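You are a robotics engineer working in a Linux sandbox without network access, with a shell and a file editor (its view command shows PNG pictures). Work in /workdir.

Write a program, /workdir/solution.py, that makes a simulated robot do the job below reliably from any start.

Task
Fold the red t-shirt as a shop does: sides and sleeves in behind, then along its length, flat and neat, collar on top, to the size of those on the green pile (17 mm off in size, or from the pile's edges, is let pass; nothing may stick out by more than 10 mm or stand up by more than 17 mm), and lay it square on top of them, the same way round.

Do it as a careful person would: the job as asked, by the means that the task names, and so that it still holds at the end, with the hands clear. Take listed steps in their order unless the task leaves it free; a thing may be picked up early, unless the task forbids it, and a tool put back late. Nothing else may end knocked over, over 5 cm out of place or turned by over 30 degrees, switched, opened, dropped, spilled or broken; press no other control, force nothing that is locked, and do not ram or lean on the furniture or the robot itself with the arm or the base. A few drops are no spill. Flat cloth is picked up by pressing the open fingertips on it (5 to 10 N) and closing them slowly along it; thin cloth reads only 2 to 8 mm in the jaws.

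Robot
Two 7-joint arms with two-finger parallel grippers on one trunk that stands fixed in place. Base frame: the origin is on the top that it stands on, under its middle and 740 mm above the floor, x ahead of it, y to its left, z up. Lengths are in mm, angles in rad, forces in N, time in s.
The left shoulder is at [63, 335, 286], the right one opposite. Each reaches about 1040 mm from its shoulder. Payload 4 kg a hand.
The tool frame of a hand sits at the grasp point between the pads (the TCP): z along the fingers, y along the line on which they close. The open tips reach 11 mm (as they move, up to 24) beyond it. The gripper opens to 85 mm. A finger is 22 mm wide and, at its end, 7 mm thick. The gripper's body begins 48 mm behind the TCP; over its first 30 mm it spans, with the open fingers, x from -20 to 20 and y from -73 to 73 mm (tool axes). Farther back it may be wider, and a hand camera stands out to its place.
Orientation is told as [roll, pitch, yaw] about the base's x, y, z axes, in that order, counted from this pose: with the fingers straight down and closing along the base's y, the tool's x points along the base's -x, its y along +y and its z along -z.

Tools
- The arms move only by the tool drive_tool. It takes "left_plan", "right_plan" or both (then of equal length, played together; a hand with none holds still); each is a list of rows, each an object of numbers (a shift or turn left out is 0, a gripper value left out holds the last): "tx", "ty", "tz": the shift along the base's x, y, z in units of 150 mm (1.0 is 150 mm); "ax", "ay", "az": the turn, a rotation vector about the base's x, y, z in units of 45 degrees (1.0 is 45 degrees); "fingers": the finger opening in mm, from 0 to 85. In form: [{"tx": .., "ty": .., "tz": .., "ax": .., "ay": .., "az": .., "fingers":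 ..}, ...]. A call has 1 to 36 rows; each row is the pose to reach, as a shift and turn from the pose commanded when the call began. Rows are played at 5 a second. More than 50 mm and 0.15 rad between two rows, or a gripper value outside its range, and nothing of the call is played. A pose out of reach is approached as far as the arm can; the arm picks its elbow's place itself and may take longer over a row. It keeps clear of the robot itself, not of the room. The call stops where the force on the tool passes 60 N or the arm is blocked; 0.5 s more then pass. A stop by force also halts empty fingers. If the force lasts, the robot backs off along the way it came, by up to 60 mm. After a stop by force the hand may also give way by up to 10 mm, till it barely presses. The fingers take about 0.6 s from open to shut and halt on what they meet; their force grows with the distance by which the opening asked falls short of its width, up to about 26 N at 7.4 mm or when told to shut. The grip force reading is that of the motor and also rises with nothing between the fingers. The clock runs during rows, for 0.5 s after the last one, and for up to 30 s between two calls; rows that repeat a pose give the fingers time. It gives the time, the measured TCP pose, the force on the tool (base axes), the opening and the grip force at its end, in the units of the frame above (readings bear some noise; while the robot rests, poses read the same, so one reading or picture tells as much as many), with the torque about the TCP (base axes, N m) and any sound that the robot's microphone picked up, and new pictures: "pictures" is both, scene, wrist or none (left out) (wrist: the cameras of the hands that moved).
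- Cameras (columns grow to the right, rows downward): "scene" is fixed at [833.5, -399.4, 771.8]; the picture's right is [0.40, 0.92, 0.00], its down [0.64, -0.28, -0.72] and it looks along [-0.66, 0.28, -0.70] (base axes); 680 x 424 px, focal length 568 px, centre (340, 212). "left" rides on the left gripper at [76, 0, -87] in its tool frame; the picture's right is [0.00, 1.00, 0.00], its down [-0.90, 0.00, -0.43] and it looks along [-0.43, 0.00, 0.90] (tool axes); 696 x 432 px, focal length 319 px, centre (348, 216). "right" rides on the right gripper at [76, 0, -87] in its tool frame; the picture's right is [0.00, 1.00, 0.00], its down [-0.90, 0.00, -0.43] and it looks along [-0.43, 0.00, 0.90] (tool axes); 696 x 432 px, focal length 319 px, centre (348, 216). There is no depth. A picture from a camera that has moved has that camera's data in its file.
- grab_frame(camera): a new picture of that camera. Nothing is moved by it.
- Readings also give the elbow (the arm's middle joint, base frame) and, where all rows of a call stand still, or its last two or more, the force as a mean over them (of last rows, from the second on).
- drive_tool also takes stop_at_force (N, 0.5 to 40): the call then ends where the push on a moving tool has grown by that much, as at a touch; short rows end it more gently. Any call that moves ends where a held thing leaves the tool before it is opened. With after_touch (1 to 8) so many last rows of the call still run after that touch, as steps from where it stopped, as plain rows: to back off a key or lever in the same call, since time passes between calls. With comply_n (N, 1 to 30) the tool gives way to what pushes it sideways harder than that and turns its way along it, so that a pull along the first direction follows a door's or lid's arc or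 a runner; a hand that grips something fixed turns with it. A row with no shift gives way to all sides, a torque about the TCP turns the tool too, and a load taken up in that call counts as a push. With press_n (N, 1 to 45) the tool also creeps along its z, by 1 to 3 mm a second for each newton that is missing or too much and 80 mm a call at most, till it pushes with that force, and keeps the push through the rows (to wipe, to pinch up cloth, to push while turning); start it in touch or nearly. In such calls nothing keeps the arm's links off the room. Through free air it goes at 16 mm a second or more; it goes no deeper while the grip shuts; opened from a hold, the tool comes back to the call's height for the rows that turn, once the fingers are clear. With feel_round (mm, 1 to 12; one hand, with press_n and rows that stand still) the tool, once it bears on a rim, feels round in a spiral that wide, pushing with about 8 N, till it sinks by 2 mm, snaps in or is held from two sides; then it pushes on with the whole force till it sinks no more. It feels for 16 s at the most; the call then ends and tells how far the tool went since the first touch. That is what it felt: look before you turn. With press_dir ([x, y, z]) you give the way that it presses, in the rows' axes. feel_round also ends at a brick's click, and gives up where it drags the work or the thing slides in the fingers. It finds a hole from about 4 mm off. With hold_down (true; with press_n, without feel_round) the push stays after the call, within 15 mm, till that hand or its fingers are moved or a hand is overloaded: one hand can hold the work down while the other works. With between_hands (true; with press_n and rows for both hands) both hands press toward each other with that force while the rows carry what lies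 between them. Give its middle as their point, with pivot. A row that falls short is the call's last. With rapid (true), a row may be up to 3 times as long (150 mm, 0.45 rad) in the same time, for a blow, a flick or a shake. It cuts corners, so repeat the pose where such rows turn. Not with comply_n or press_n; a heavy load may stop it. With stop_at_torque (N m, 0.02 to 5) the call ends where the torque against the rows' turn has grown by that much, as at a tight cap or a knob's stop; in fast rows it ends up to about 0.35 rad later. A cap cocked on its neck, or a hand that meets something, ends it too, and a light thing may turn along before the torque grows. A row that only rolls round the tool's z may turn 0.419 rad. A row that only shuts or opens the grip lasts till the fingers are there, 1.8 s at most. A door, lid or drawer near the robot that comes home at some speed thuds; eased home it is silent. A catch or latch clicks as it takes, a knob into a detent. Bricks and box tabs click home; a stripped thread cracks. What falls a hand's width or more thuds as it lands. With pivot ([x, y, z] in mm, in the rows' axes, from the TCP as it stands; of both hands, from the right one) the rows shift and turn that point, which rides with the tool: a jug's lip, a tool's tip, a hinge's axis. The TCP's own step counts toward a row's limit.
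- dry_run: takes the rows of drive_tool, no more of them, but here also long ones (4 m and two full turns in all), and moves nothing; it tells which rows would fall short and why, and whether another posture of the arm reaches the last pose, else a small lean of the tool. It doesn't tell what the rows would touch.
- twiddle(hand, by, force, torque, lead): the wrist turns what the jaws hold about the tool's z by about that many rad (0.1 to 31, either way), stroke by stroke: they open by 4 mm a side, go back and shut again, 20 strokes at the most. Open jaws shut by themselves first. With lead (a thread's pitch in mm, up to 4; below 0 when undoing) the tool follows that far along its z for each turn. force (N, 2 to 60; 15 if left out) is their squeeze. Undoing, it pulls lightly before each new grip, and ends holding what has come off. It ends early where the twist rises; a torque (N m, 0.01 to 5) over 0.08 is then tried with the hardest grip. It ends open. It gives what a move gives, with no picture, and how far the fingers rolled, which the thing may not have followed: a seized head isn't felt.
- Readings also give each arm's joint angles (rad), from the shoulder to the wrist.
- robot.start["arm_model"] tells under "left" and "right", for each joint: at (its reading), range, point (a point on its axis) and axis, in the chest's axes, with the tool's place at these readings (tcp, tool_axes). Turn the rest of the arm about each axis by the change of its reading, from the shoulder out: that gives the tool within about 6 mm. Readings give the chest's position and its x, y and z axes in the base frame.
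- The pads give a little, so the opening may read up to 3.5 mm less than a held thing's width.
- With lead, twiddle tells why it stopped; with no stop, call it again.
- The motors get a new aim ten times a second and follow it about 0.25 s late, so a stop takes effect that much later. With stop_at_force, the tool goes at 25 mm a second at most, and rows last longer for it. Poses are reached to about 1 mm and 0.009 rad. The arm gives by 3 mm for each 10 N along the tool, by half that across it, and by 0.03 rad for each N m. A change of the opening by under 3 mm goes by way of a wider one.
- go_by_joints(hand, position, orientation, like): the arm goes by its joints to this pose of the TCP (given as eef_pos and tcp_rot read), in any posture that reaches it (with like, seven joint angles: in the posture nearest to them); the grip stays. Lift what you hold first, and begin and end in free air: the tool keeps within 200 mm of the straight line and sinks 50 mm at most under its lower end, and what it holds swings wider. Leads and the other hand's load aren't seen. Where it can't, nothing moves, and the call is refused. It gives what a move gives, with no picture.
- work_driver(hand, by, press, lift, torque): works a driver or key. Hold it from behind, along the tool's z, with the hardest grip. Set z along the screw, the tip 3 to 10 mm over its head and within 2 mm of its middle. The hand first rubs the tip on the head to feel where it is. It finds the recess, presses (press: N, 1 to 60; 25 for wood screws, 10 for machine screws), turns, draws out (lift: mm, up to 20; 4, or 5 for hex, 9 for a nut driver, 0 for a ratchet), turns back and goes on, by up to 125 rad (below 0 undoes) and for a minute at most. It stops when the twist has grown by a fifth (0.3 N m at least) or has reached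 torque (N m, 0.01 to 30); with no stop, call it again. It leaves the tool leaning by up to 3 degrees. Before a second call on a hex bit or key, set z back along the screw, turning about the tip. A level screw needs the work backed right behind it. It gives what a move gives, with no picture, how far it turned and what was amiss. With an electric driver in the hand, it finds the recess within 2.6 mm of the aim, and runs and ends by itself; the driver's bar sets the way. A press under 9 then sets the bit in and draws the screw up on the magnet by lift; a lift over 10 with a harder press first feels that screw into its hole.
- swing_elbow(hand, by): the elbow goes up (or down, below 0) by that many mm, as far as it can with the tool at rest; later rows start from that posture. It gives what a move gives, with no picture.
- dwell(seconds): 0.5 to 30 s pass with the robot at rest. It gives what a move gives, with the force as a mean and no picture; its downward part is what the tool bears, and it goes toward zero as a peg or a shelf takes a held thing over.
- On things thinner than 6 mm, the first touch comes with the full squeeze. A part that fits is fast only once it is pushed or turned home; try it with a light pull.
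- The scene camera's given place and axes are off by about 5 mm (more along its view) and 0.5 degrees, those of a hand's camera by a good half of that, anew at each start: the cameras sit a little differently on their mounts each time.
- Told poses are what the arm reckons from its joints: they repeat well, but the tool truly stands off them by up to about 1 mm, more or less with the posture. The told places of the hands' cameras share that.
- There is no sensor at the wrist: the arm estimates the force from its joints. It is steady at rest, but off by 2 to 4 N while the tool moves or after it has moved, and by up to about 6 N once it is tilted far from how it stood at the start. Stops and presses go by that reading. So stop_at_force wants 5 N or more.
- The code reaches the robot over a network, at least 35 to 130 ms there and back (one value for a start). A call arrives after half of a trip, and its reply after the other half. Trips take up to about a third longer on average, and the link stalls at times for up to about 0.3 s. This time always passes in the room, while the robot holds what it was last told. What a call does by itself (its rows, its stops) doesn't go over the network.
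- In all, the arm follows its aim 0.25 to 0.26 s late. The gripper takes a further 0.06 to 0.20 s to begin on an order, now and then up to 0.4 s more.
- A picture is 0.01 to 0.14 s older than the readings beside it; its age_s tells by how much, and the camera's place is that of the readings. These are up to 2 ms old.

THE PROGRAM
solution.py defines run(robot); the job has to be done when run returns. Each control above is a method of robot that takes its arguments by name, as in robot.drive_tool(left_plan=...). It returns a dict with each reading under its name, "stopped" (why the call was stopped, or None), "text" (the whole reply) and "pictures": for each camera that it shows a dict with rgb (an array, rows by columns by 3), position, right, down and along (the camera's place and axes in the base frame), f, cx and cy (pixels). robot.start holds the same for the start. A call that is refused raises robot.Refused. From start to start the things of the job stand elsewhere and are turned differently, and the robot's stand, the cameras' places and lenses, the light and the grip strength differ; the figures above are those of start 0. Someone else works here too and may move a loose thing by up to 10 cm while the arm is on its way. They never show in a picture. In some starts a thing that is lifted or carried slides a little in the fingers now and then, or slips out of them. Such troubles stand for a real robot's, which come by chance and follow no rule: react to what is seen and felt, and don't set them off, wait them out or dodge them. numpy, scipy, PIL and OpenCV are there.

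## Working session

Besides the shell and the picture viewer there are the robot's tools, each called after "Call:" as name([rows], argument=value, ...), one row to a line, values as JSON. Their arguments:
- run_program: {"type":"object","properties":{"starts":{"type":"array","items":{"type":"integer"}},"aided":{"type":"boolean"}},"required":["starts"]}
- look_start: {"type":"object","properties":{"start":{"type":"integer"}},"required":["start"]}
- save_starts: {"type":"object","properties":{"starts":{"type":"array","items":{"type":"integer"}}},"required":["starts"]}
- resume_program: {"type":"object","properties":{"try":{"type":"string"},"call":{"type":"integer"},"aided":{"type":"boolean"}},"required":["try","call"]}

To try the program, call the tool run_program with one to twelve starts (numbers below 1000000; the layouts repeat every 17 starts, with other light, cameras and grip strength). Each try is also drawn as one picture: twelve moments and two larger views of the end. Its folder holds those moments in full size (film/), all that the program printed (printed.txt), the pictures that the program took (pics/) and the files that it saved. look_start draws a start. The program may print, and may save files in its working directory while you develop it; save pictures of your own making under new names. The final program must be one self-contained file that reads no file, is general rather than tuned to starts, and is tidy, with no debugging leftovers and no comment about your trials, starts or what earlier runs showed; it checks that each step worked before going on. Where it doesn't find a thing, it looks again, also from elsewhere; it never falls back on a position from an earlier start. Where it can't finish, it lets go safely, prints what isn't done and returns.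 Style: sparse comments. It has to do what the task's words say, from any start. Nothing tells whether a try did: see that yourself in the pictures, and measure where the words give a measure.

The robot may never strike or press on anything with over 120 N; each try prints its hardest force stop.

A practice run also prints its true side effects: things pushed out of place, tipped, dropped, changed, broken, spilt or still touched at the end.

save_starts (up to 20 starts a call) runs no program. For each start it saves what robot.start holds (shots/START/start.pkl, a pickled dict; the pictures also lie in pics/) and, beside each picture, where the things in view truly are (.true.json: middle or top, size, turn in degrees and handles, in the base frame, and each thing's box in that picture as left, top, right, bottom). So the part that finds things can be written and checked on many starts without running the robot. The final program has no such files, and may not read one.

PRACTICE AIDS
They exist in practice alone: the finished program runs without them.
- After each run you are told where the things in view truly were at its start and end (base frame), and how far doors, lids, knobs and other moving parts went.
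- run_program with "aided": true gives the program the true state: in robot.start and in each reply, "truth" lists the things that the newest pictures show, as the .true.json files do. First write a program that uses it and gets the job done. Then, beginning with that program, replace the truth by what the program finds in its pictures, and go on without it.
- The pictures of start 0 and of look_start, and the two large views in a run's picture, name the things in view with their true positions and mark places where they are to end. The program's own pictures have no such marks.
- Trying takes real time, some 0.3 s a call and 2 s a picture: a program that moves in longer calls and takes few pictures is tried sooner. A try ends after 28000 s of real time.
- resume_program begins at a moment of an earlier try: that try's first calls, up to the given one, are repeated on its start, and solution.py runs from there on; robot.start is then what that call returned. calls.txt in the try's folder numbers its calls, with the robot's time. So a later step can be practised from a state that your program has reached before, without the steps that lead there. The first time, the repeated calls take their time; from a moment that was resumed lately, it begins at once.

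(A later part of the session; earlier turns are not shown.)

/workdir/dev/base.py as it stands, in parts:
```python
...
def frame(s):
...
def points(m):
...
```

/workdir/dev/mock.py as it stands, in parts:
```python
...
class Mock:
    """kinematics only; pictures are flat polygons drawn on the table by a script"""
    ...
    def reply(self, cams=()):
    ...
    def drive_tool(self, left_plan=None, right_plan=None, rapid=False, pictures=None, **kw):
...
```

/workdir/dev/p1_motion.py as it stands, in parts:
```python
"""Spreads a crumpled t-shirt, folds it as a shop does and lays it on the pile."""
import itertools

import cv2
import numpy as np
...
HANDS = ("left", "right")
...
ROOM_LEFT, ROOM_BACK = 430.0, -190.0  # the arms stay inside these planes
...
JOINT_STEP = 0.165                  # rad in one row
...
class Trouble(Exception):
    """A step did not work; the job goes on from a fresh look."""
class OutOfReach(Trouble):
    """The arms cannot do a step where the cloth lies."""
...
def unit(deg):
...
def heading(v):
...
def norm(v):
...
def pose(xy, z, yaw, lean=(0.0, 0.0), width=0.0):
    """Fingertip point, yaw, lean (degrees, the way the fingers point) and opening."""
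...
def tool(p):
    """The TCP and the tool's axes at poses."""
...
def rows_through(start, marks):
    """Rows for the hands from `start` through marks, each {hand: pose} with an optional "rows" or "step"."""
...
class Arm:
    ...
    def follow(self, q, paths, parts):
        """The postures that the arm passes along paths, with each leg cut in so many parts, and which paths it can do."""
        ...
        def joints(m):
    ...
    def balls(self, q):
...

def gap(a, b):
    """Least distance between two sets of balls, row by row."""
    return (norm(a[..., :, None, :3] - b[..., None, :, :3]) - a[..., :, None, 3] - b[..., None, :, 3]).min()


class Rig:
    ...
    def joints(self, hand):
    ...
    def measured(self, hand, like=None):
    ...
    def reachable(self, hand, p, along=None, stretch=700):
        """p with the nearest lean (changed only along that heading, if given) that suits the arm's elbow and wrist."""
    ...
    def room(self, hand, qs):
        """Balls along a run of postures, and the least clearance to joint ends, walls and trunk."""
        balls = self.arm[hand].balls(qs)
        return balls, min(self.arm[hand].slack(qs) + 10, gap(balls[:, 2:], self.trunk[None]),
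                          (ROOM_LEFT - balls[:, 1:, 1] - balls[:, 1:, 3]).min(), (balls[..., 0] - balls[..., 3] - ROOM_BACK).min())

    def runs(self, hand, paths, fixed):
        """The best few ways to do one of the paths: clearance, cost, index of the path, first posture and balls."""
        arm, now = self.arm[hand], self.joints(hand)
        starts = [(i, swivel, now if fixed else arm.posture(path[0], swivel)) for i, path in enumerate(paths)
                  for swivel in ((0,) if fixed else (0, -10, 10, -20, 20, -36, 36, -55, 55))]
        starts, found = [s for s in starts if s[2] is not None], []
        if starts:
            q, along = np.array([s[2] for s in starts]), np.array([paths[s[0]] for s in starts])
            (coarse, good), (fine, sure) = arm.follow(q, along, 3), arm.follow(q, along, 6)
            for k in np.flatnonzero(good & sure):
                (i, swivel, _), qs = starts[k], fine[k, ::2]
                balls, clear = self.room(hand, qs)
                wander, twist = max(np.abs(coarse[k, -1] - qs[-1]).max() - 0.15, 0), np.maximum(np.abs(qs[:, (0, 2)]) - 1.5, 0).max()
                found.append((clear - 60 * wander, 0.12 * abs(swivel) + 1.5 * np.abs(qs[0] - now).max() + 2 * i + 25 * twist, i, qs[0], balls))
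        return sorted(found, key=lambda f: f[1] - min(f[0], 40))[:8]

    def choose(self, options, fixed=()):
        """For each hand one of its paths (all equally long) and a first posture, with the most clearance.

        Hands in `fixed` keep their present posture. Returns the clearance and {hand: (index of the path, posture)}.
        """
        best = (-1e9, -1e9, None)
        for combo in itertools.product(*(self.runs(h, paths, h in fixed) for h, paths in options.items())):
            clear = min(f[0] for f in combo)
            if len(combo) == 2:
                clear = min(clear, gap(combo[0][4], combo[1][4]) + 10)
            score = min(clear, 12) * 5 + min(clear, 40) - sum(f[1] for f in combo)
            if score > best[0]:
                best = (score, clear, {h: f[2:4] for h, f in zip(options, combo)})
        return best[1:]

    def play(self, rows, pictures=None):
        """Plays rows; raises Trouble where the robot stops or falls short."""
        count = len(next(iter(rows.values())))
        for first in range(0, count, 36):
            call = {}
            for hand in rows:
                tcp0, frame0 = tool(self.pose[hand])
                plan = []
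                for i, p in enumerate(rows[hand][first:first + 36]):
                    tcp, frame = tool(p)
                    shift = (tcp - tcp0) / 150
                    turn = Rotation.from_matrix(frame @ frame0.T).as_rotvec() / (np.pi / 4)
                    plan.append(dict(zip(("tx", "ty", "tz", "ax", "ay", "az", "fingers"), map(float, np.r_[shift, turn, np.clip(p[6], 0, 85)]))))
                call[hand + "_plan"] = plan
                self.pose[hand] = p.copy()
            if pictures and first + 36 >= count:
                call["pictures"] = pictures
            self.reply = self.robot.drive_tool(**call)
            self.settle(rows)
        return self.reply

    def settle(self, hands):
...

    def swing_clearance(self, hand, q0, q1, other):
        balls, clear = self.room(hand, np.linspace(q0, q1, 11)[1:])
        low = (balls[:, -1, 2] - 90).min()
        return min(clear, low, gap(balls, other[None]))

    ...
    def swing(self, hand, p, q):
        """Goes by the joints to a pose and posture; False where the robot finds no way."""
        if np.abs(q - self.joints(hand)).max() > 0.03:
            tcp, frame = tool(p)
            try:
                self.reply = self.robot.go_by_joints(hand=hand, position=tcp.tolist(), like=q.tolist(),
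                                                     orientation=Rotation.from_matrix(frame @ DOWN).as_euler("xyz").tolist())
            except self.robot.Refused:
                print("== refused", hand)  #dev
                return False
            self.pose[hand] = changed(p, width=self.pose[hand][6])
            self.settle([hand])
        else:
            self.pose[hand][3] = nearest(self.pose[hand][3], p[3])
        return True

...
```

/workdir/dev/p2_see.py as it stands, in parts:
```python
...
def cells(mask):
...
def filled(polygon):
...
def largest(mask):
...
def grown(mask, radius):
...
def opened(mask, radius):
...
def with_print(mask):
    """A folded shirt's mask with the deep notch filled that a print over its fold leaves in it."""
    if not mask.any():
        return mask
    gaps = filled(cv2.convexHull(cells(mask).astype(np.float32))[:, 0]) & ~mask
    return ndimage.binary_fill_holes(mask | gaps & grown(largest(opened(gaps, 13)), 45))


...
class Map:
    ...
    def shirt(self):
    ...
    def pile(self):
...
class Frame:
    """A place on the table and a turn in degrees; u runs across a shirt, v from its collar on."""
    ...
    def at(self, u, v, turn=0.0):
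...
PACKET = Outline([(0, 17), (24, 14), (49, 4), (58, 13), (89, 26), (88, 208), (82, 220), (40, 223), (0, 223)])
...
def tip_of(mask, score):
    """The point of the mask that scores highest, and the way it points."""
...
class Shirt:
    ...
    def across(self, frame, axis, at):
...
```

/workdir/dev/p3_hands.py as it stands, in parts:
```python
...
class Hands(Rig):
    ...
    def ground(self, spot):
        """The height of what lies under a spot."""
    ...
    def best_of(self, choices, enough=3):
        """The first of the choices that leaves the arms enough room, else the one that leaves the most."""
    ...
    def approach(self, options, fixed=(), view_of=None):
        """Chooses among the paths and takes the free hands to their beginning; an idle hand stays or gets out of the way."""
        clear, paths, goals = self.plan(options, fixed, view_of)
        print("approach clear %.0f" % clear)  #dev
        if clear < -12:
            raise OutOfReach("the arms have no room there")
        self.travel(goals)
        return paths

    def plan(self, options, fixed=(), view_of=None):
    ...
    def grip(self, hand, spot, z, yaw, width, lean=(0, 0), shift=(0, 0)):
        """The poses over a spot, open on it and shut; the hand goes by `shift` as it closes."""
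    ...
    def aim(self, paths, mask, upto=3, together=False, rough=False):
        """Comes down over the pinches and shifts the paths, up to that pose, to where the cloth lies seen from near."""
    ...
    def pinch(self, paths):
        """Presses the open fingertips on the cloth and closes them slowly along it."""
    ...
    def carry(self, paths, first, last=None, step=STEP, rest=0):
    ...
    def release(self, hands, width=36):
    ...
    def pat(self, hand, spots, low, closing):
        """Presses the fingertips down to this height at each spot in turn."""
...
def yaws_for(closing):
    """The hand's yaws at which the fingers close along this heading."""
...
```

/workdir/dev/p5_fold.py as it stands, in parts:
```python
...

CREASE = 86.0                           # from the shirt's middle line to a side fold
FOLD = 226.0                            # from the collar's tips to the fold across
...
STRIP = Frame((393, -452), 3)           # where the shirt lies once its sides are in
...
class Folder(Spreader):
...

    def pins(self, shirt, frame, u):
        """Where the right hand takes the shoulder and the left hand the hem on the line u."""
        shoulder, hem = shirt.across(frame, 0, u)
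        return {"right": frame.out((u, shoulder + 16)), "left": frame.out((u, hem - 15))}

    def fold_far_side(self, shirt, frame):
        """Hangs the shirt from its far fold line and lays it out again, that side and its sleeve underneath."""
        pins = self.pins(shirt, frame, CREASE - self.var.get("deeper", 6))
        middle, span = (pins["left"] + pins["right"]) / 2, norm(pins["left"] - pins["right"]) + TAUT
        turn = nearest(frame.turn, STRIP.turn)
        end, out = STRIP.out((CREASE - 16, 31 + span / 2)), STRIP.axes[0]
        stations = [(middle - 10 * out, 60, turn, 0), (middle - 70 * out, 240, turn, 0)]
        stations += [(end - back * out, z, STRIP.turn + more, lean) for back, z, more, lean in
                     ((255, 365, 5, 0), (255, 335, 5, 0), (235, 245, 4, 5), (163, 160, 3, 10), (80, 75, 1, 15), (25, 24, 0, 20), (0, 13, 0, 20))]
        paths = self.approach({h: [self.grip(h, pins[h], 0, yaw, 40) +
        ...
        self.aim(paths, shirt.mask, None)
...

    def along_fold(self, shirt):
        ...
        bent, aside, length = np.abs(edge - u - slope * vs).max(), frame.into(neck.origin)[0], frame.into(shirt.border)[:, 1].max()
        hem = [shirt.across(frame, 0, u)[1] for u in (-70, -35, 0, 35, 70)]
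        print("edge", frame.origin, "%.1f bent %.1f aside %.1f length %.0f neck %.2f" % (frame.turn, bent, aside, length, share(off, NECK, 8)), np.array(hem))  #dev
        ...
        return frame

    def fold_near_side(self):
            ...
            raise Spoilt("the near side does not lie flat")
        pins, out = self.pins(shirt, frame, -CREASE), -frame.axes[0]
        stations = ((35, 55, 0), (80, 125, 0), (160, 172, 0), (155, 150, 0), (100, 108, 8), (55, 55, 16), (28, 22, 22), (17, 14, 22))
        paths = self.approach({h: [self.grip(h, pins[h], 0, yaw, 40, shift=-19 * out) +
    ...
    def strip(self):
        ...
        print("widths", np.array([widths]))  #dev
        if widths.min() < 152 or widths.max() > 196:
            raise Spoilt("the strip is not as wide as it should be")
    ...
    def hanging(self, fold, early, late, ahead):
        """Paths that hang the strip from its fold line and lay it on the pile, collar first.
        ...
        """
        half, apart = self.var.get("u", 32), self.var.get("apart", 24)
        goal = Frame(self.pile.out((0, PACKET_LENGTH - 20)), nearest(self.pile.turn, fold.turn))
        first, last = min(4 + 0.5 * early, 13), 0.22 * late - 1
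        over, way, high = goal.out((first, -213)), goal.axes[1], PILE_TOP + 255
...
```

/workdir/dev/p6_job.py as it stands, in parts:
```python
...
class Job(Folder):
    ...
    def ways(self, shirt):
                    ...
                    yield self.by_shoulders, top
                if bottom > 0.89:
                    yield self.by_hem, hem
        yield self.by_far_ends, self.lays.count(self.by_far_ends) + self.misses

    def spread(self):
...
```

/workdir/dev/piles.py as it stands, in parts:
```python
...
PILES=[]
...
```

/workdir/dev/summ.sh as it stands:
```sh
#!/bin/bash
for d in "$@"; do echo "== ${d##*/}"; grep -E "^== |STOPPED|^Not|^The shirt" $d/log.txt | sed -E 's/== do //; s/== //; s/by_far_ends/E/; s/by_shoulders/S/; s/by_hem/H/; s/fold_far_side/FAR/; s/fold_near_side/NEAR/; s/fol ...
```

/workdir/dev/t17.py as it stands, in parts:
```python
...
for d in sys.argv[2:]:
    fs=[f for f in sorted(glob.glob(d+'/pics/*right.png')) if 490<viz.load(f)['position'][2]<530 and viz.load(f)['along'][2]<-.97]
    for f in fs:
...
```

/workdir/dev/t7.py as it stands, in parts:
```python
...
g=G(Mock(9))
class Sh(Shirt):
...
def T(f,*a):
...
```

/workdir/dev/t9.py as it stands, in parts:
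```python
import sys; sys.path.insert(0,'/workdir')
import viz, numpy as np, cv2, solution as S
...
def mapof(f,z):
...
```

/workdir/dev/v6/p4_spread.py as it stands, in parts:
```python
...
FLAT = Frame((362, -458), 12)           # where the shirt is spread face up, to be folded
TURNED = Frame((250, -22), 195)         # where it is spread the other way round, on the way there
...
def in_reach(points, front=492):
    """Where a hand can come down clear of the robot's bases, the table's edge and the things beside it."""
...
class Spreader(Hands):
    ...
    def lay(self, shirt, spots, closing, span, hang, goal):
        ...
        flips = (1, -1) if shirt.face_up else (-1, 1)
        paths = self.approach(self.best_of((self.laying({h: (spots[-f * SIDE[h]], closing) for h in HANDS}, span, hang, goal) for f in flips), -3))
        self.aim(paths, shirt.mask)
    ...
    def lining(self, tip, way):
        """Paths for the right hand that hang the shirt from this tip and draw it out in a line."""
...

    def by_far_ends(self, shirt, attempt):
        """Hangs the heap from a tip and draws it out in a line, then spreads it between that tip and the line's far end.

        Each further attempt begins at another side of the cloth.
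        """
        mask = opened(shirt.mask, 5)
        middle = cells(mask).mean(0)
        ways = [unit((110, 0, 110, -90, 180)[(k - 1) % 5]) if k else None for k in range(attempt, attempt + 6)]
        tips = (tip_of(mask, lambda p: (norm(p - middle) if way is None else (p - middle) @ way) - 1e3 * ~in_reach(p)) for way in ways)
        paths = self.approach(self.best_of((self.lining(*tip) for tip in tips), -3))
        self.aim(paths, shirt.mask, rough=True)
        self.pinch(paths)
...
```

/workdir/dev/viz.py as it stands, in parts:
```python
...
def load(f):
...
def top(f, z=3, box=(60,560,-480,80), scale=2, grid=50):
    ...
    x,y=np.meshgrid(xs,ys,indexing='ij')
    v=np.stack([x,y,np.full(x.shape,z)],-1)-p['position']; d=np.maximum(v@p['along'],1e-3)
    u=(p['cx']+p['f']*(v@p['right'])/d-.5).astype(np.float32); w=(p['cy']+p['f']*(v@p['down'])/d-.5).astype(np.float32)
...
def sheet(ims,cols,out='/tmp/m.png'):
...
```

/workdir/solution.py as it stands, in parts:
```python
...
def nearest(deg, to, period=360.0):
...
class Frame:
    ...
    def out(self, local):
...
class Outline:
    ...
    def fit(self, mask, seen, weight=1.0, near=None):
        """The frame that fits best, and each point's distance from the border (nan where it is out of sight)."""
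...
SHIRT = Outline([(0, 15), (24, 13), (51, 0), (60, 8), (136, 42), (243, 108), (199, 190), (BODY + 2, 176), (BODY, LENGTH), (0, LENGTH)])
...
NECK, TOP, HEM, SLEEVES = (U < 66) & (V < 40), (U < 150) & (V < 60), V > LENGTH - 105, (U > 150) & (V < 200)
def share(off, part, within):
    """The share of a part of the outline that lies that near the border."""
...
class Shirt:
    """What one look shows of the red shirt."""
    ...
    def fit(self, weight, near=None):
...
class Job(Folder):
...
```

```bash
cd /workdir/dev; cat > t24.py <<'E'
import sys,glob,pickle; sys.path.insert(0,'/workdir')
import viz, numpy as np, cv2, solution as S
from solution import *
from t9 import mapof
fs=[f for d in sys.argv[1:] for f in sorted(glob.glob(d+'/pics/*right.png')) if viz.load(f)['position'][2]>600 and viz.load(f)['along'][2]<-.97]
ims=[]
for f in fs:
    sh=Shirt(mapof(f,4))
    if sh.area<.8: continue
    whole,off=sh.fit(1.0)
    if abs(nearest(whole.turn-12,0))>30: continue
    top,toff=sh.fit(0.1+TOP+NECK); hem,hoff=sh.fit(0.1+HEM)
    if share(hoff,HEM,12)>.89: continue
    im,px=viz.top(f,z=4,box=(60,560,-520,60),scale=.55,grid=0); im[:14]=0
    for fr,part,col in ((top,U>-1,(0,255,255)),(hem,HEM,(0,0,255))):
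        for q in fr.out(SHIRT.points[part])[::2]: cv2.circle(im,px(q),1,col,-1)
    cv2.putText(im,"%s hem %.2f up %d"%(f[15:19]+f[-14:-10],share(hoff,HEM,12),sh.face_up),(2,11),0,.4,(255,255,0),1); ims.append(im)
print(len(ims)); viz.sheet(ims[:16],4)
E
time python3 t24.py ../runs/035_start{12,18,19,22,26,27} ../runs/030_start{5,7,10,11}
```

```text
19
real	2m12.290s
user	2m10.806s
sys	0m3.184s
```

View /tmp/m.png

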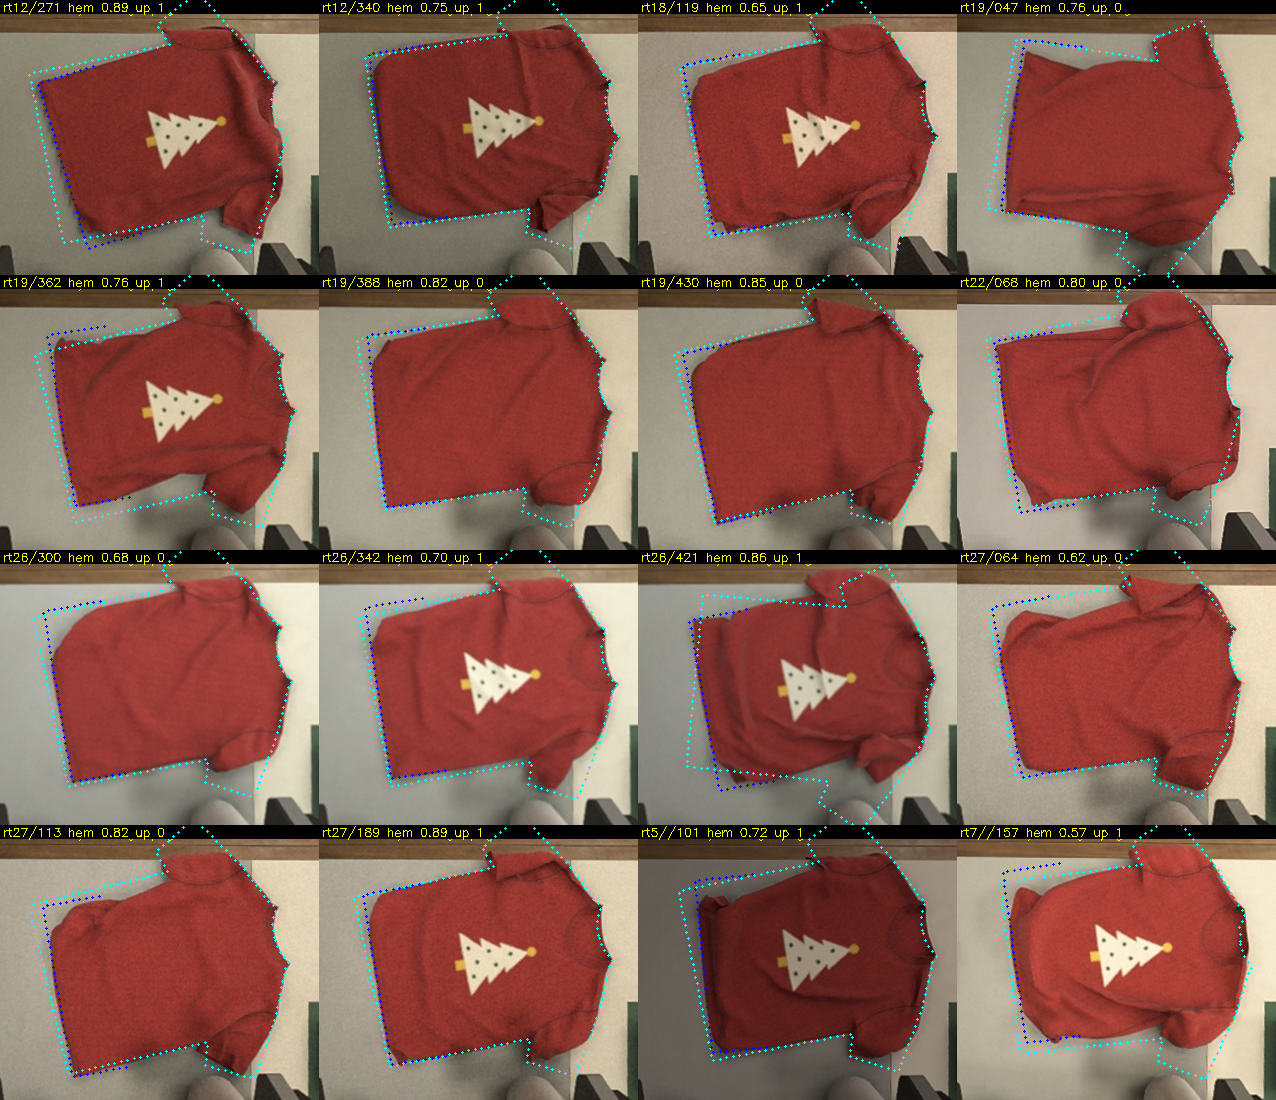

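```bash
cd /workdir/dev; mkdir -p v7; cp p?_{motion,see,hands,spread,fold,job}.py v7/ 2>/dev/null; python3 - <<'E'
def sub(f, a, b):
    s=open(f).read(); assert s.count(a)==1,(f,a,s.count(a)); open(f,'w').write(s.replace(a,b))
sub('p1_motion.py','import itertools\n','import itertools\nimport re\n')
sub('p1_motion.py','(i, swivel, _), qs = starts[k], fine[k, ::2]','(i, swivel, _), qs = starts[k], fine[k]')
s=open('p1_motion.py').read()
a=s.index('    def play(self'); b=s.index('    def swing_clearance')
s=s[:a]+'''    def play(self, rows, pictures):
        """Plays up to 36 rows in one call."""
        call = {"pictures": pictures} if pictures else {}
        for hand, poses in rows.items():
            (tcp0, frame0), (tcp, frame) = tool(self.pose[hand]), tool(poses)
            turn = Rotation.from_matrix(frame @ frame0.T).as_rotvec() / (np.pi / 4)
            table = np.c_[(tcp - tcp0) / 150, turn, np.clip(poses[:, 6], 0, 85)]
            call[hand + "_plan"] = [dict(zip(("tx", "ty", "tz", "ax", "ay", "az", "fingers"), row)) for row in table.tolist()]
        self.reply = self.robot.drive_tool(**call)
        self.pose.update({hand: poses[-1].copy() for hand, poses in rows.items()})

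    def arrived(self, hands):
        """Whether the hands are where they were sent; where not, the robot's reading counts from now on."""
        good = True
        for hand in hands:
            now = self.measured(hand, self.pose[hand])
            if self.reply["stopped"] or norm(now[:3] - self.pose[hand][:3]) > 14 or norm(now[3:6] - self.pose[hand][3:6]) > 5:
                self.pose[hand], good = now, False
        return good

    def move(self, *marks, pictures=None):
        """Moves through marks; raises Trouble where the robot stops or falls short."""
        hands = [h for h in HANDS if any(h in m for m in marks)]
        rows = self.paced(rows_through({h: self.pose[h] for h in hands}, marks))
        count = len(rows[hands[0]])
        for first in range(0, count, 36):
            self.play({h: rows[h][first:first + 36] for h in hands}, pictures if first + 36 >= count else None)
            if not self.arrived(hands):
                # open fingers that brush cloth count as losing it
                brushed = re.search(r"row (\\d+).*left the tool", self.reply["stopped"] or "")
                if brushed and min(rows[h][first:, 6].min() for h in hands) > 20:
                    return self.move(*({h: rows[h][k] for h in hands} for k in range(min(first + int(brushed[1]), count - 1), count)), pictures=pictures)
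                raise Trouble("a move fell short: %s" % self.reply["stopped"])

    def paced(self, rows):
        """Checks rows against the wall and the other arm, and splits those in which a joint would run too fast."""
        paths = {h: np.array([self.pose[h]] + rows[h]) for h in rows}
        postures = {h: self.arm[h].follow(self.joints(h)[None], paths[h][None], 1)[0][0] if h in rows else self.joints(h)[None] for h in HANDS}
        left, right = (self.arm[h].balls(postures[h]) for h in HANDS)
        for room in (ROOM_LEFT + 15 - (left[:, 1:, 1] + left[:, 1:, 3]).max(1), gaps(left, right) + 16):
            if room.min() < min(0, room[0] - 2):
                raise OutOfReach("an arm would come too near the wall or the other arm")
        steps = np.max([np.abs(np.diff(postures[h], axis=0)).max(1) for h in rows], 0)
        parts = np.clip(np.ceil(steps / JOINT_STEP), 1, 3).astype(int)
        return {h: np.array([a + (b - a) * (k + 1) / n for a, b, n in zip(p, p[1:], parts) for k in range(n)]) for h, p in paths.items()}

'''+s[b:]
open('p1_motion.py','w').write(s)
sub('p1_motion.py','''def gap(a, b):
    """Least distance between two sets of balls, row by row."""
    return (norm(a[..., :, None, :3] - b[..., None, :, :3]) - a[..., :, None, 3] - b[..., None, :, 3]).min()
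''','''def gaps(a, b):
    """Least distance between two sets of balls, row by row."""
    return (norm(a[..., :, None, :3] - b[..., None, :, :3]) - a[..., :, None, 3] - b[..., None, :, 3]).min((-2, -1))
''')
sub('p1_motion.py','gap(balls[:, 2:], self.trunk[None]),','gaps(balls[:, 2:], self.trunk[None]).min(),')
sub('p1_motion.py','gap(combo[0][4], combo[1][4]) + 10','gaps(combo[0][4], combo[1][4]).min() + 10')
sub('p1_motion.py','gap(balls, other[None]))','gaps(balls, other[None]).min())')
sub('p1_motion.py','''            self.settle([hand])
''','''            if not self.arrived([hand]):
                raise Trouble("the %s arm fell short: %s" % (hand, self.reply["stopped"]))
''')
sub('p3_hands.py','if clear < -12:','if clear < -4:')
sub('p2_see.py','''    gaps = filled(cv2.convexHull(cells(mask).astype(np.float32))[:, 0]) & ~mask
    return ndimage.binary_fill_holes(mask | gaps & grown(largest(opened(gaps, 13)), 45))''','''    notches = filled(cv2.convexHull(cells(mask).astype(np.float32))[:, 0]) & ~mask
    return ndimage.binary_fill_holes(mask | notches & grown(largest(opened(notches, 13)), 45))''')
# spreading
sub('p4_spread.py','''    def by_far_ends(self, shirt, attempt):
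        """Hangs the heap from a tip and draws it out in a line, then spreads it between that tip and the line's far end.

        Each further attempt begins at another side of the cloth.
        """
        mask = opened(shirt.mask, 5)
        middle = cells(mask).mean(0)
        ways = [unit((110, 0, 110, -90, 180)[(k - 1) % 5]) if k else None for k in range(attempt, attempt + 6)]
        tips = (tip_of(mask, lambda p: (norm(p - middle) if way is None else (p - middle) @ way) - 1e3 * ~in_reach(p)) for way in ways)
        paths = self.approach(self.best_of((self.lining(*tip) for tip in tips), -3))
''','''    def tips(self, shirt, attempt):
        """Tips of the cloth to take it by; each further attempt begins at another side."""
        mask = opened(shirt.mask, 5)
        middle = cells(mask).mean(0)
        for k in range(attempt, attempt + 6):
            way = unit((110, 0, 110, -90, 180)[(k - 1) % 5])
            yield tip_of(mask, lambda p: ((p - middle) @ way if k else norm(p - middle)) - 1e3 * ~in_reach(p))

    def fetching(self, tip, way):
        """Paths for the left hand that lift the shirt by this tip and draw it out on the middle of the table."""
        spot = tip - 18 * way
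        z = self.ground(spot)
        stations = ((spot, z + 150, 0), (spot + 0.4 * ((360, 0) - spot), 400, 15), ((370, -40), 420, 20), ((380, -130), 250, 10), ((360, -300), 60, 0))
        return {"left": [self.grip("left", spot, z, yaw, 44) + [self.reachable("left", pose(xy, height, yaw, (0, -lean))) for xy, height, lean in stations]
                         for yaw in yaws_for(heading(way) + 90)]}

    def by_left_hand(self, shirt, attempt):
        """Fetches the shirt from the pile, or from wherever the right hand cannot take it."""
        paths = self.approach(self.best_of(self.fetching(*tip) for tip in self.tips(shirt, attempt)))
        self.aim(paths, shirt.mask, rough=True)
        self.pinch(paths)
        self.carry(paths, 3)
        self.release(["left"])

    def by_far_ends(self, shirt, attempt):
        """Hangs the heap from a tip and draws it out in a line, then spreads it between that tip and the line's far end."""
        paths = self.approach(self.best_of(self.lining(*tip) for tip in self.tips(shirt, attempt)))
''')
sub('p4_spread.py','goal) for f in flips), -3))','goal) for f in flips), -2))')
sub('p6_job.py','''                if bottom > 0.89:
                    yield self.by_hem, hem
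        yield self.by_far_ends, self.lays.count(self.by_far_ends) + self.misses
''','''                if bottom > 0.89 or bottom > 0.55 and shirt.area > 0.8 and last != [self.by_hem]:
                    yield self.by_hem, hem
        if not self.ground(cells(shirt.mask).mean(0)):
            yield self.by_far_ends, self.lays.count(self.by_far_ends) + self.misses
        yield self.by_left_hand, self.lays.count(self.by_left_hand) + self.misses
''')
# folding
sub('p5_fold.py','CREASE = 86.0','CREASE = 81.0')
sub('p5_fold.py','''    def pins(self, shirt, frame, u):
        """Where the right hand takes the shoulder and the left hand the hem on the line u."""
        shoulder, hem = shirt.across(frame, 0, u)
        return {"right": frame.out((u, shoulder + 16)), "left": frame.out((u, hem - 15))}
''','''    def pins(self, shirt, frame, top, bottom):
        """Where the right hand takes the shoulder, at u = top, and the left hand the hem, at u = bottom."""
        return {"right": frame.out((top, shirt.across(frame, 0, top)[0] + 16)), "left": frame.out((bottom, shirt.across(frame, 0, bottom)[1] - 15))}
''')
sub('p5_fold.py','self.pins(shirt, frame, CREASE - self.var.get("deeper", 6))','self.pins(shirt, frame, CREASE - 6, CREASE - 1)')
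sub('p5_fold.py','self.pins(shirt, frame, -CREASE)','self.pins(shirt, frame, -CREASE, -CREASE)')
sub('p5_fold.py','(160, 172, 0), (155, 150, 0), (100, 108, 8)','(155, 172, 0), (150, 150, 0), (98, 108, 8)')
sub('p5_fold.py','(-70, -35, 0, 35, 70)','(-64, -32, 0, 32, 64)')
sub('p5_fold.py','widths.min() < 152 or widths.max() > 196','widths.min() < 146 or widths.max() > 190')
sub('p5_fold.py','self.var.get("u", 32), self.var.get("apart", 24)','self.var.get("u", 30), self.var.get("apart", 25.5)')
sub('p5_fold.py','min(4 + 0.5 * early, 13)','min(3 + 0.8 * early, 16)')
E
./build.sh "{}" $(cat parts); sed -i 's/S.gap(\(.*\)g.trunk)/S.gaps(\1g.trunk).min()/' diag.py; cat > t16.py <<'E'
exec(open('t7.py').read().split("for up in")[0])
S.print=lambda *a: None
for up in (0,1):
    T(g.by_shoulders,Sh(TURNED.out(SHIRT.points),up),TURNED); T(g.by_hem,Sh(FLAT.out(SHIRT.points),up),FLAT)
T(g.fold_far_side,Sh(FLAT.out(SHIRT.points)),FLAT)
o=SHIRT.points.copy(); o[:,0]=np.minimum(o[:,0],CREASE); g.sh=Sh(STRIP.out(o)); T(g.fold_near_side)
o[:,0]=np.maximum(o[:,0],-CREASE); g.sh=Sh(STRIP.out(o)); T(g.crease)
sides = ((0, 0), (0, 10), (6, 12), (6, 20), (12, 20), (8, 30), (16, 30), (28, 30))
for s,c,yaw,_ in PILES+[(2,(314,271),80,0),(5,(289,258),60,0)]:
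    g.pile=Frame(c,yaw+180).at(0,-114.5); print(s,c,yaw,end=' ')
    out=[]
    for side in sides:
        for ahead in (28,20):
            cl=g.plan(g.hanging(STRIP.at(0,FOLD),*side,ahead))[0]; out.append('%.0f'%cl)
            if cl>=5: break
        if cl>=5: break
    print(side,ahead,out[-1],end=' | ')
    print(['%.0f'%max(-99,g.plan(g.fetching(*t))[0]) for t in g.tips(Sh(g.pile.out(PACKET.points)),0)])
E
time python3 t16.py
```

```text
by_shoulders
  clear 13  0.7s
by_hem
  clear 8  0.6s
by_shoulders
  clear 14  0.6s
by_hem
  clear -2  0.6s
    left 0 yaw 102>-75 ['-171 j7@9.0', '-117 j7@9.0', '-202 j7@9.0', '-73 j7@8.0', '-222 j7@9.0', '-54 j7@8.0', '-259 j7@9.0']
    left 1 yaw -78>-255 ['-1114 j7@9.0', '-1059 j7@9.0', '-2 trunk@1.0', '-1015 j7@8.0', '-37 trunk@1.0', '-997 j7@8.0', '-64 trunk@1.0']
    left 2 yaw 282>105 ['-1114 j7@9.0', '-1059 j7@9.0', '-2 trunk@1.0', '-1015 j7@8.0', '-37 trunk@1.0', '-997 j7@8.0', '-64 trunk@1.0']
    right 0 yaw 102>-75 ['-780 j7@9.0', '-806 j7@9.0', '-687 j7@9.0', '-816 j7@9.0', '-567 j7@9.0', '-268 j6@9.0', '-400 j7@9.0']
    right 1 yaw -78>-255 ['8 trunk@11.3', '7 trunk@11.3', '-12 back@10.0', '8 trunk@11.3', '-33 back@9.7', '-268 j6@9.0', '-163 j6@9.0']
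    right 2 yaw 282>105 ['8 trunk@11.3', '7 trunk@11.3', '-12 back@10.0', '8 trunk@11.3', '-33 back@9.7', '-268 j6@9.0', '-163 j6@9.0']
fold_far_side
  clear 59  0.5s
fold_near_side
  clear 30  0.4s
crease
  clear 33  0.8s
0 [302.0, 251.0] 65.0 (6, 12) 28 12 | ['42', '13', '42', '13', '40', '13']
1 [326.0, 261.0] 100.0 (12, 20) 28 10 | ['25', '5', '49', '5', '10', '1']
3 [326.0, 131.0] 91.0 (0, 0) 28 14 | ['49', '15', '49', '15', '26', '17']
4 [328.0, 141.0] 73.0 (0, 0) 28 14 | ['49', '3', '44', '3', '49', '21']
6 [375.0, 181.0] 66.0 (0, 0) 28 13 | ['49', '19', '49', '19', '49', '11']
7 [268.0, 183.0] 74.0 (0, 0) 28 14 | ['42', '21', '35', '21', '40', '9']
8 [303.0, 195.0] 104.0 (0, 10) 20 5 | ['25', '17', '45', '17', '22', '4']
9 [324.0, 226.0] 85.0 (6, 12) 28 14 | ['45', '4', '46', '4', '44', '14']
10 [322.0, 205.0] 110.0 (6, 20) 28 12 | ['28', '6', '45', '6', '23', '1']
11 [301.0, 268.0] 117.0 (16, 30) 28 5 | ['46', '8', '46', '8', '11', '-9']
12 [273.0, 222.0] 90.0 (6, 12) 28 14 | ['24', '17', '39', '17', '22', '19']
13 [377.0, 149.0] 85.0 (0, 0) 28 14 | ['49', '13', '49', '13', '49', '22']
14 [308.0, 216.0] 121.0 (8, 30) 28 9 | ['49', '22', '49', '22', '23', '17']
15 [329.0, 129.0] 83.0 (0, 0) 28 14 | ['42', '8', '42', '8', '49', '21']
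16 [345.0, 271.0] 85.0 (12, 20) 28 12 | ['41', '19', '45', '19', '40', '-2']
2 (314, 271) 80 (12, 20) 28 13 | ['49', '12', '43', '12', '46', '2']
5 (289, 258) 60 (6, 12) 28 12 | ['32', '8', '48', '8', '30', '-8']
real	1m53.003s
user	1m52.447s
sys	0m0.612s
```

```bash
cd /workdir/dev; sed -i 's/if clear < -4:/if clear < -6:/' p3_hands.py; sed -i 's/gaps(left, right) + 16/gaps(left, right) + 19/' p1_motion.py; cat > p9_once.py <<'E'


_fetch = Job.by_left_hand
def by_left_hand(self, shirt, attempt):
    _fetch(self, shirt, attempt)
    if self.worst:
        self.steps = 999
Job.by_left_hand = by_left_hand
E
./build.sh "{'all':{'n':17,'limit':0}}" $(cat parts) p9_once.py; cat > t25.py <<'E'
from mock import *
import solution as S
from solution import *
g=S.Job(Mock(9)); g.var={}
g.robot.start['stopped']=None
for h in HANDS: g.robot.start[h+'_finger_force']=0
g.pile=Frame((326,131),271).at(0,-114.5)
g.pat('left',g.pile.out(np.array([(0,40.),(0,80),(0,120),(0,160),(30,160),(30,120),(30,80)])),48,1)
print('ok',g.pose['left'])
E
python3 t25.py; sed -i 's/by_far_ends\/E\/;/by_far_ends\/E\/; s\/by_left_hand\/L\/;/' summ.sh
```

```text
approach clear 43
ok [292.  100.4 178.   91.    0.    0.   24. ]
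```

Call:
run_program(starts=[13,14,16,17,26,1,3,6,8,10,11,15], aided=true)

```text
start 13: the program ran to its end; ended at 494 s after 108 calls; force stops 0; side effects: none; picture: runs/036_start13/film.png
truly, at the start (base frame, mm): red t-shirt middle [287.0, -117.0, 26.0], its own corners (two of the hem, then the upper outer ends) [[269.0, -112.0, 1.0], [306.0, -167.0, 1.0], [330.0, -202.0, 5.0], [217.0, -47.0, 1.0]], the middle of its top edge [293.0, -232.0, 1.0], 24% lying open; folded t-shirt middle [377.0, 149.0, 31.0], turned 85.0 degrees; folded t-shirt middle [367.0, 151.0, 10.0], turned 82.0 degrees
truly, at the end (base frame, mm): red t-shirt middle [352.0, -244.0, 26.0], its own corners (two of the hem, then the upper outer ends) [[388.0, -121.0, 2.0], [380.0, -164.0, 28.0], [341.0, -209.0, 18.0], [380.0, -169.0, 1.0]], the middle of its top edge [313.0, -194.0, 15.0], 21% lying open; battery cover middle [197.0, -550.0, 16.0], turned 180.0 degrees; battery middle [76.0, -550.0, 21.0], turned 90.0 degrees; battery rest middle [42.0, -550.0, 6.0], turned 90.0 degrees

start 14: the program ran to its end; ended at 575 s after 124 calls; force stops 0; side effects: none; picture: runs/036_start14/film.png
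truly, at the start (base frame, mm): red t-shirt middle [250.0, -44.0, 26.0], its own corners (two of the hem, then the upper outer ends) [[235.0, -32.0, 1.0], [247.0, -98.0, 1.0], [255.0, -139.0, 5.0], [213.0, 47.0, 1.0]], the middle of its top edge [210.0, -153.0, 1.0], 24% lying open; folded t-shirt middle [308.0, 216.0, 31.0], turned 121.0 degrees; folded t-shirt middle [302.0, 211.0, 10.0], turned 118.0 degrees
truly, at the end (base frame, mm): red t-shirt middle [377.0, -255.0, 24.0], its own corners (two of the hem, then the upper outer ends) [[385.0, -102.0, 2.0], [338.0, -203.0, 2.0], [389.0, -236.0, 16.0], [416.0, -140.0, 1.0]], the middle of its top edge [332.0, -241.0, 13.0], 24% lying open; battery cover middle [147.0, -550.0, 16.0], turned 180.0 degrees; battery middle [26.0, -550.0, 21.0], turned 90.0 degrees

start 16: the program ran to its end; ended at 639 s after 132 calls; force stops 0; side effects: none; picture: runs/036_start16/film.png
truly, at the start (base frame, mm): red t-shirt middle [324.0, -161.0, 26.0], its own corners (two of the hem, then the upper outer ends) [[305.0, -160.0, 1.0], [353.0, -206.0, 1.0], [384.0, -235.0, 5.0], [240.0, -108.0, 1.0]], the middle of its top edge [355.0, -272.0, 1.0], 24% lying open; folded t-shirt middle [345.0, 271.0, 31.0], turned 85.0 degrees; folded t-shirt middle [335.0, 274.0, 10.0], turned 82.0 degrees
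truly, at the end (base frame, mm): red t-shirt middle [349.0, -231.0, 25.0], its own corners (two of the hem, then the upper outer ends) [[360.0, -104.0, 8.0], [414.0, -123.0, 22.0], [321.0, -201.0, 10.0], [371.0, -180.0, 1.0]], the middle of its top edge [319.0, -171.0, 10.0], 21% lying open; battery cover middle [197.0, -550.0, 16.0], turned 180.0 degrees; battery middle [76.0, -550.0, 21.0], turned 90.0 degrees; battery rest middle [42.0, -550.0, 6.0], turned 90.0 degrees

start 17: the program ran to its end; ended at 762 s after 161 calls; force stops 0; side effects: none; picture: runs/036_start17/film.png
truly, at the start (base frame, mm): red t-shirt middle [263.0, -137.0, 26.0], its own corners (two of the hem, then the upper outer ends) [[244.0, -138.0, 1.0], [298.0, -177.0, 1.0], [333.0, -201.0, 5.0], [173.0, -97.0, 1.0]], the middle of its top edge [310.0, -242.0, 1.0], 24% lying open; folded t-shirt middle [302.0, 251.0, 31.0], turned 65.0 degrees
truly, at the end (base frame, mm): red t-shirt middle [339.0, -239.0, 21.0], its own corners (two of the hem, then the upper outer ends) [[411.0, -108.0, 2.0], [400.0, -165.0, 29.0], [326.0, -249.0, 5.0], [342.0, -155.0, 1.0]], the middle of its top edge [324.0, -174.0, 9.0], 24% lying open; battery cover middle [147.0, -550.0, 16.0], turned 180.0 degrees; battery middle [26.0, -550.0, 21.0], turned 90.0 degrees

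start 26: the program ran to its end; ended at 802 s after 176 calls; force stops 0; side effects: none; picture: runs/036_start26/film.png
truly, at the start (base frame, mm): red t-shirt middle [282.0, -39.0, 26.0], its own corners (two of the hem, then the upper outer ends) [[265.0, -30.0, 1.0], [291.0, -92.0, 1.0], [308.0, -130.0, 5.0], [226.0, 42.0, 1.0]], the middle of its top edge [267.0, -153.0, 1.0], 24% lying open; folded t-shirt middle [324.0, 226.0, 31.0], turned 85.0 degrees; folded t-shirt middle [314.0, 228.0, 10.0], turned 82.0 degrees; battery cover middle [147.0, -550.0, 16.0], turned 180.0 degrees
truly, at the end (base frame, mm): red t-shirt middle [360.0, -189.0, 25.0], its own corners (two of the hem, then the upper outer ends) [[337.0, -165.0, 2.0], [423.0, -138.0, 2.0], [368.0, -30.0, 9.0], [336.0, -154.0, 8.0]], the middle of its top edge [335.0, -175.0, 2.0], 27% lying open; battery cover middle [147.0, -550.0, 16.0], turned 180.0 degrees; battery middle [26.0, -550.0, 21.0], turned 90.0 degrees

start 1: the program ran to its end; ended at 557 s after 121 calls; force stops 0; side effects: none; picture: runs/036_start1/film.png
truly, at the start (base frame, mm): red t-shirt middle [262.0, -129.0, 26.0], its own corners (two of the hem, then the upper outer ends) [[243.0, -129.0, 1.0], [296.0, -170.0, 1.0], [330.0, -195.0, 5.0], [173.0, -86.0, 1.0]], the middle of its top edge [306.0, -235.0, 1.0], 24% lying open; folded t-shirt middle [326.0, 261.0, 31.0], turned 100.0 degrees; folded t-shirt middle [315.0, 249.0, 10.0], turned 98.0 degrees
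truly, at the end (base frame, mm): red t-shirt middle [360.0, -236.0, 27.0], its own corners (two of the hem, then the upper outer ends) [[354.0, -106.0, 7.0], [371.0, -114.0, 15.0], [338.0, -240.0, 4.0], [386.0, -154.0, 1.0]], the middle of its top edge [313.0, -202.0, 10.0], 19% lying open; battery cover middle [147.0, -550.0, 16.0], turned 180.0 degrees; battery middle [26.0, -550.0, 21.0], turned 90.0 degrees

start 3: the program ran to its end; ended at 502 s after 115 calls; force stops 0; side effects: none; picture: runs/036_start3/film.png
truly, at the start (base frame, mm): red t-shirt middle [243.0, -129.0, 26.0], its own corners (two of the hem, then the upper outer ends) [[224.0, -130.0, 1.0], [278.0, -169.0, 1.0], [313.0, -193.0, 5.0], [153.0, -89.0, 1.0]], the middle of its top edge [290.0, -234.0, 1.0], 24% lying open; folded t-shirt middle [326.0, 131.0, 31.0], turned 91.0 degrees; folded t-shirt middle [316.0, 127.0, 10.0], turned 89.0 degrees
truly, at the end (base frame, mm): red t-shirt middle [354.0, -191.0, 28.0], its own corners (two of the hem, then the upper outer ends) [[326.0, -183.0, 1.0], [396.0, -113.0, 2.0], [383.0, -44.0, 3.0], [321.0, -160.0, 12.0]], the middle of its top edge [315.0, -158.0, 2.0], 24% lying open; battery cover middle [147.0, -550.0, 16.0], turned 180.0 degrees; battery middle [26.0, -550.0, 21.0], turned 90.0 degrees; folded t-shirt middle [326.0, 133.0, 31.0], turned 91.0 degrees; folded t-shirt middle [316.0, 128.0, 10.0], turned 89.0 degrees

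start 6: the program ran to its end; ended at 854 s after 175 calls; force stops 0; side effects: none; picture: runs/036_start6/film.png
truly, at the start (base frame, mm): red t-shirt middle [349.0, -46.0, 26.0], its own corners (two of the hem, then the upper outer ends) [[330.0, -45.0, 1.0], [380.0, -90.0, 1.0], [412.0, -117.0, 5.0], [264.0, 4.0, 1.0]], the middle of its top edge [384.0, -155.0, 1.0], 24% lying open; folded t-shirt middle [375.0, 181.0, 31.0], turned 66.0 degrees; folded t-shirt middle [366.0, 176.0, 10.0], turned 63.0 degrees; battery cover middle [197.0, -550.0, 16.0], turned 180.0 degrees
truly, at the end (base frame, mm): red t-shirt middle [363.0, -190.0, 26.0], its own corners (two of the hem, then the upper outer ends) [[327.0, -146.0, 8.0], [420.0, -164.0, 1.0], [392.0, -70.0, 10.0], [354.0, -125.0, 33.0]], the middle of its top edge [288.0, -138.0, 7.0], 24% lying open; battery cover middle [197.0, -550.0, 16.0], turned 180.0 degrees; battery middle [76.0, -550.0, 21.0], turned 90.0 degrees; battery rest middle [42.0, -550.0, 6.0], turned 90.0 degrees

start 8: the program ran to its end; ended at 483 s after 106 calls; force stops 0; side effects: none; picture: runs/036_start8/film.png
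truly, at the start (base frame, mm): red t-shirt middle [317.0, -62.0, 26.0], its own corners (two of the hem, then the upper outer ends) [[300.0, -54.0, 1.0], [331.0, -113.0, 1.0], [352.0, -150.0, 5.0], [255.0, 15.0, 1.0]], the middle of its top edge [313.0, -177.0, 1.0], 24% lying open; folded t-shirt middle [303.0, 195.0, 31.0], turned 104.0 degrees; battery cover middle [147.0, -550.0, 16.0], turned 180.0 degrees; folded t-shirt middle [293.0, 182.0, 10.0], turned 101.0 degrees
truly, at the end (base frame, mm): red t-shirt middle [357.0, -241.0, 24.0], its own corners (two of the hem, then the upper outer ends) [[389.0, -90.0, 2.0], [327.0, -185.0, 15.0], [352.0, -241.0, 13.0], [387.0, -149.0, 1.0]], the middle of its top edge [320.0, -196.0, 9.0], 22% lying open; battery cover middle [147.0, -550.0, 16.0], turned 180.0 degrees; battery middle [26.0, -550.0, 21.0], turned 90.0 degrees

start 10: the program ran to its end; ended at 930 s after 193 calls; force stops 0; side effects: none; picture: runs/036_start10/film.png
truly, at the start (base frame, mm): red t-shirt middle [345.0, -89.0, 26.0], its own corners (two of the hem, then the upper outer ends) [[330.0, -78.0, 1.0], [347.0, -142.0, 1.0], [359.0, -183.0, 5.0], [301.0, 0.0, 1.0]], the middle of its top edge [315.0, -200.0, 1.0], 24% lying open; folded t-shirt middle [322.0, 205.0, 31.0], turned 110.0 degrees; folded t-shirt middle [313.0, 195.0, 10.0], turned 108.0 degrees
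truly, at the end (base frame, mm): red t-shirt middle [325.0, 204.0, 54.0], its own corners (two of the hem, then the upper outer ends) [[243.0, 135.0, 43.0], [220.0, 207.0, 45.0], [287.0, 149.0, 65.0], [292.0, 165.0, 51.0]], the middle of its top edge [221.0, 159.0, 43.0], 27% lying open; folded t-shirt middle [322.0, 204.0, 31.0], turned 110.0 degrees; folded t-shirt middle [313.0, 195.0, 10.0], turned 108.0 degrees; battery cover middle [147.0, -550.0, 16.0], turned 180.0 degrees

start 11: the program ran to its end; ended at 783 s after 161 calls; force stops 0; side effects: none; picture: runs/036_start11/film.png
truly, at the start (base frame, mm): red t-shirt middle [273.0, -79.0, 26.0], its own corners (two of the hem, then the upper outer ends) [[256.0, -71.0, 1.0], [288.0, -130.0, 1.0], [308.0, -167.0, 5.0], [210.0, -3.0, 1.0]], the middle of its top edge [270.0, -194.0, 1.0], 24% lying open; folded t-shirt middle [301.0, 268.0, 31.0], turned 117.0 degrees; folded t-shirt middle [295.0, 263.0, 10.0], turned 115.0 degrees; battery cover middle [147.0, -550.0, 16.0], turned 180.0 degrees
truly, at the end (base frame, mm): red t-shirt middle [360.0, -240.0, 24.0], its own corners (two of the hem, then the upper outer ends) [[398.0, -95.0, 2.0], [337.0, -124.0, 2.0], [357.0, -239.0, 16.0], [392.0, -182.0, 1.0]], the middle of its top edge [298.0, -208.0, 11.0], 22% lying open; battery cover middle [147.0, -550.0, 16.0], turned 180.0 degrees; battery middle [26.0, -550.0, 21.0], turned 90.0 degrees

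start 15: the program ran to its end; ended at 567 s after 124 calls; force stops 0; side effects: none; picture: runs/036_start15/film.png
truly, at the start (base frame, mm): red t-shirt middle [226.0, -106.0, 26.0], its own corners (two of the hem, then the upper outer ends) [[208.0, -103.0, 1.0], [254.0, -152.0, 1.0], [283.0, -182.0, 5.0], [145.0, -49.0, 1.0]], the middle of its top edge [253.0, -218.0, 1.0], 24% lying open; folded t-shirt middle [329.0, 129.0, 31.0], turned 83.0 degrees; folded t-shirt middle [319.0, 133.0, 10.0], turned 80.0 degrees
truly, at the end (base frame, mm): red t-shirt middle [344.0, -250.0, 26.0], its own corners (two of the hem, then the upper outer ends) [[416.0, -112.0, 5.0], [313.0, -198.0, 10.0], [345.0, -237.0, 12.0], [381.0, -202.0, 1.0]], the middle of its top edge [284.0, -191.0, 13.0], 22% lying open; battery cover middle [147.0, -550.0, 16.0], turned 180.0 degrees; battery middle [26.0, -550.0, 21.0], turned 90.0 degrees; folded t-shirt middle [329.0, 129.0, 31.0], turned 83.0 degrees; folded t-shirt middle [319.0, 133.0, 10.0], turned 80.0 degrees
```

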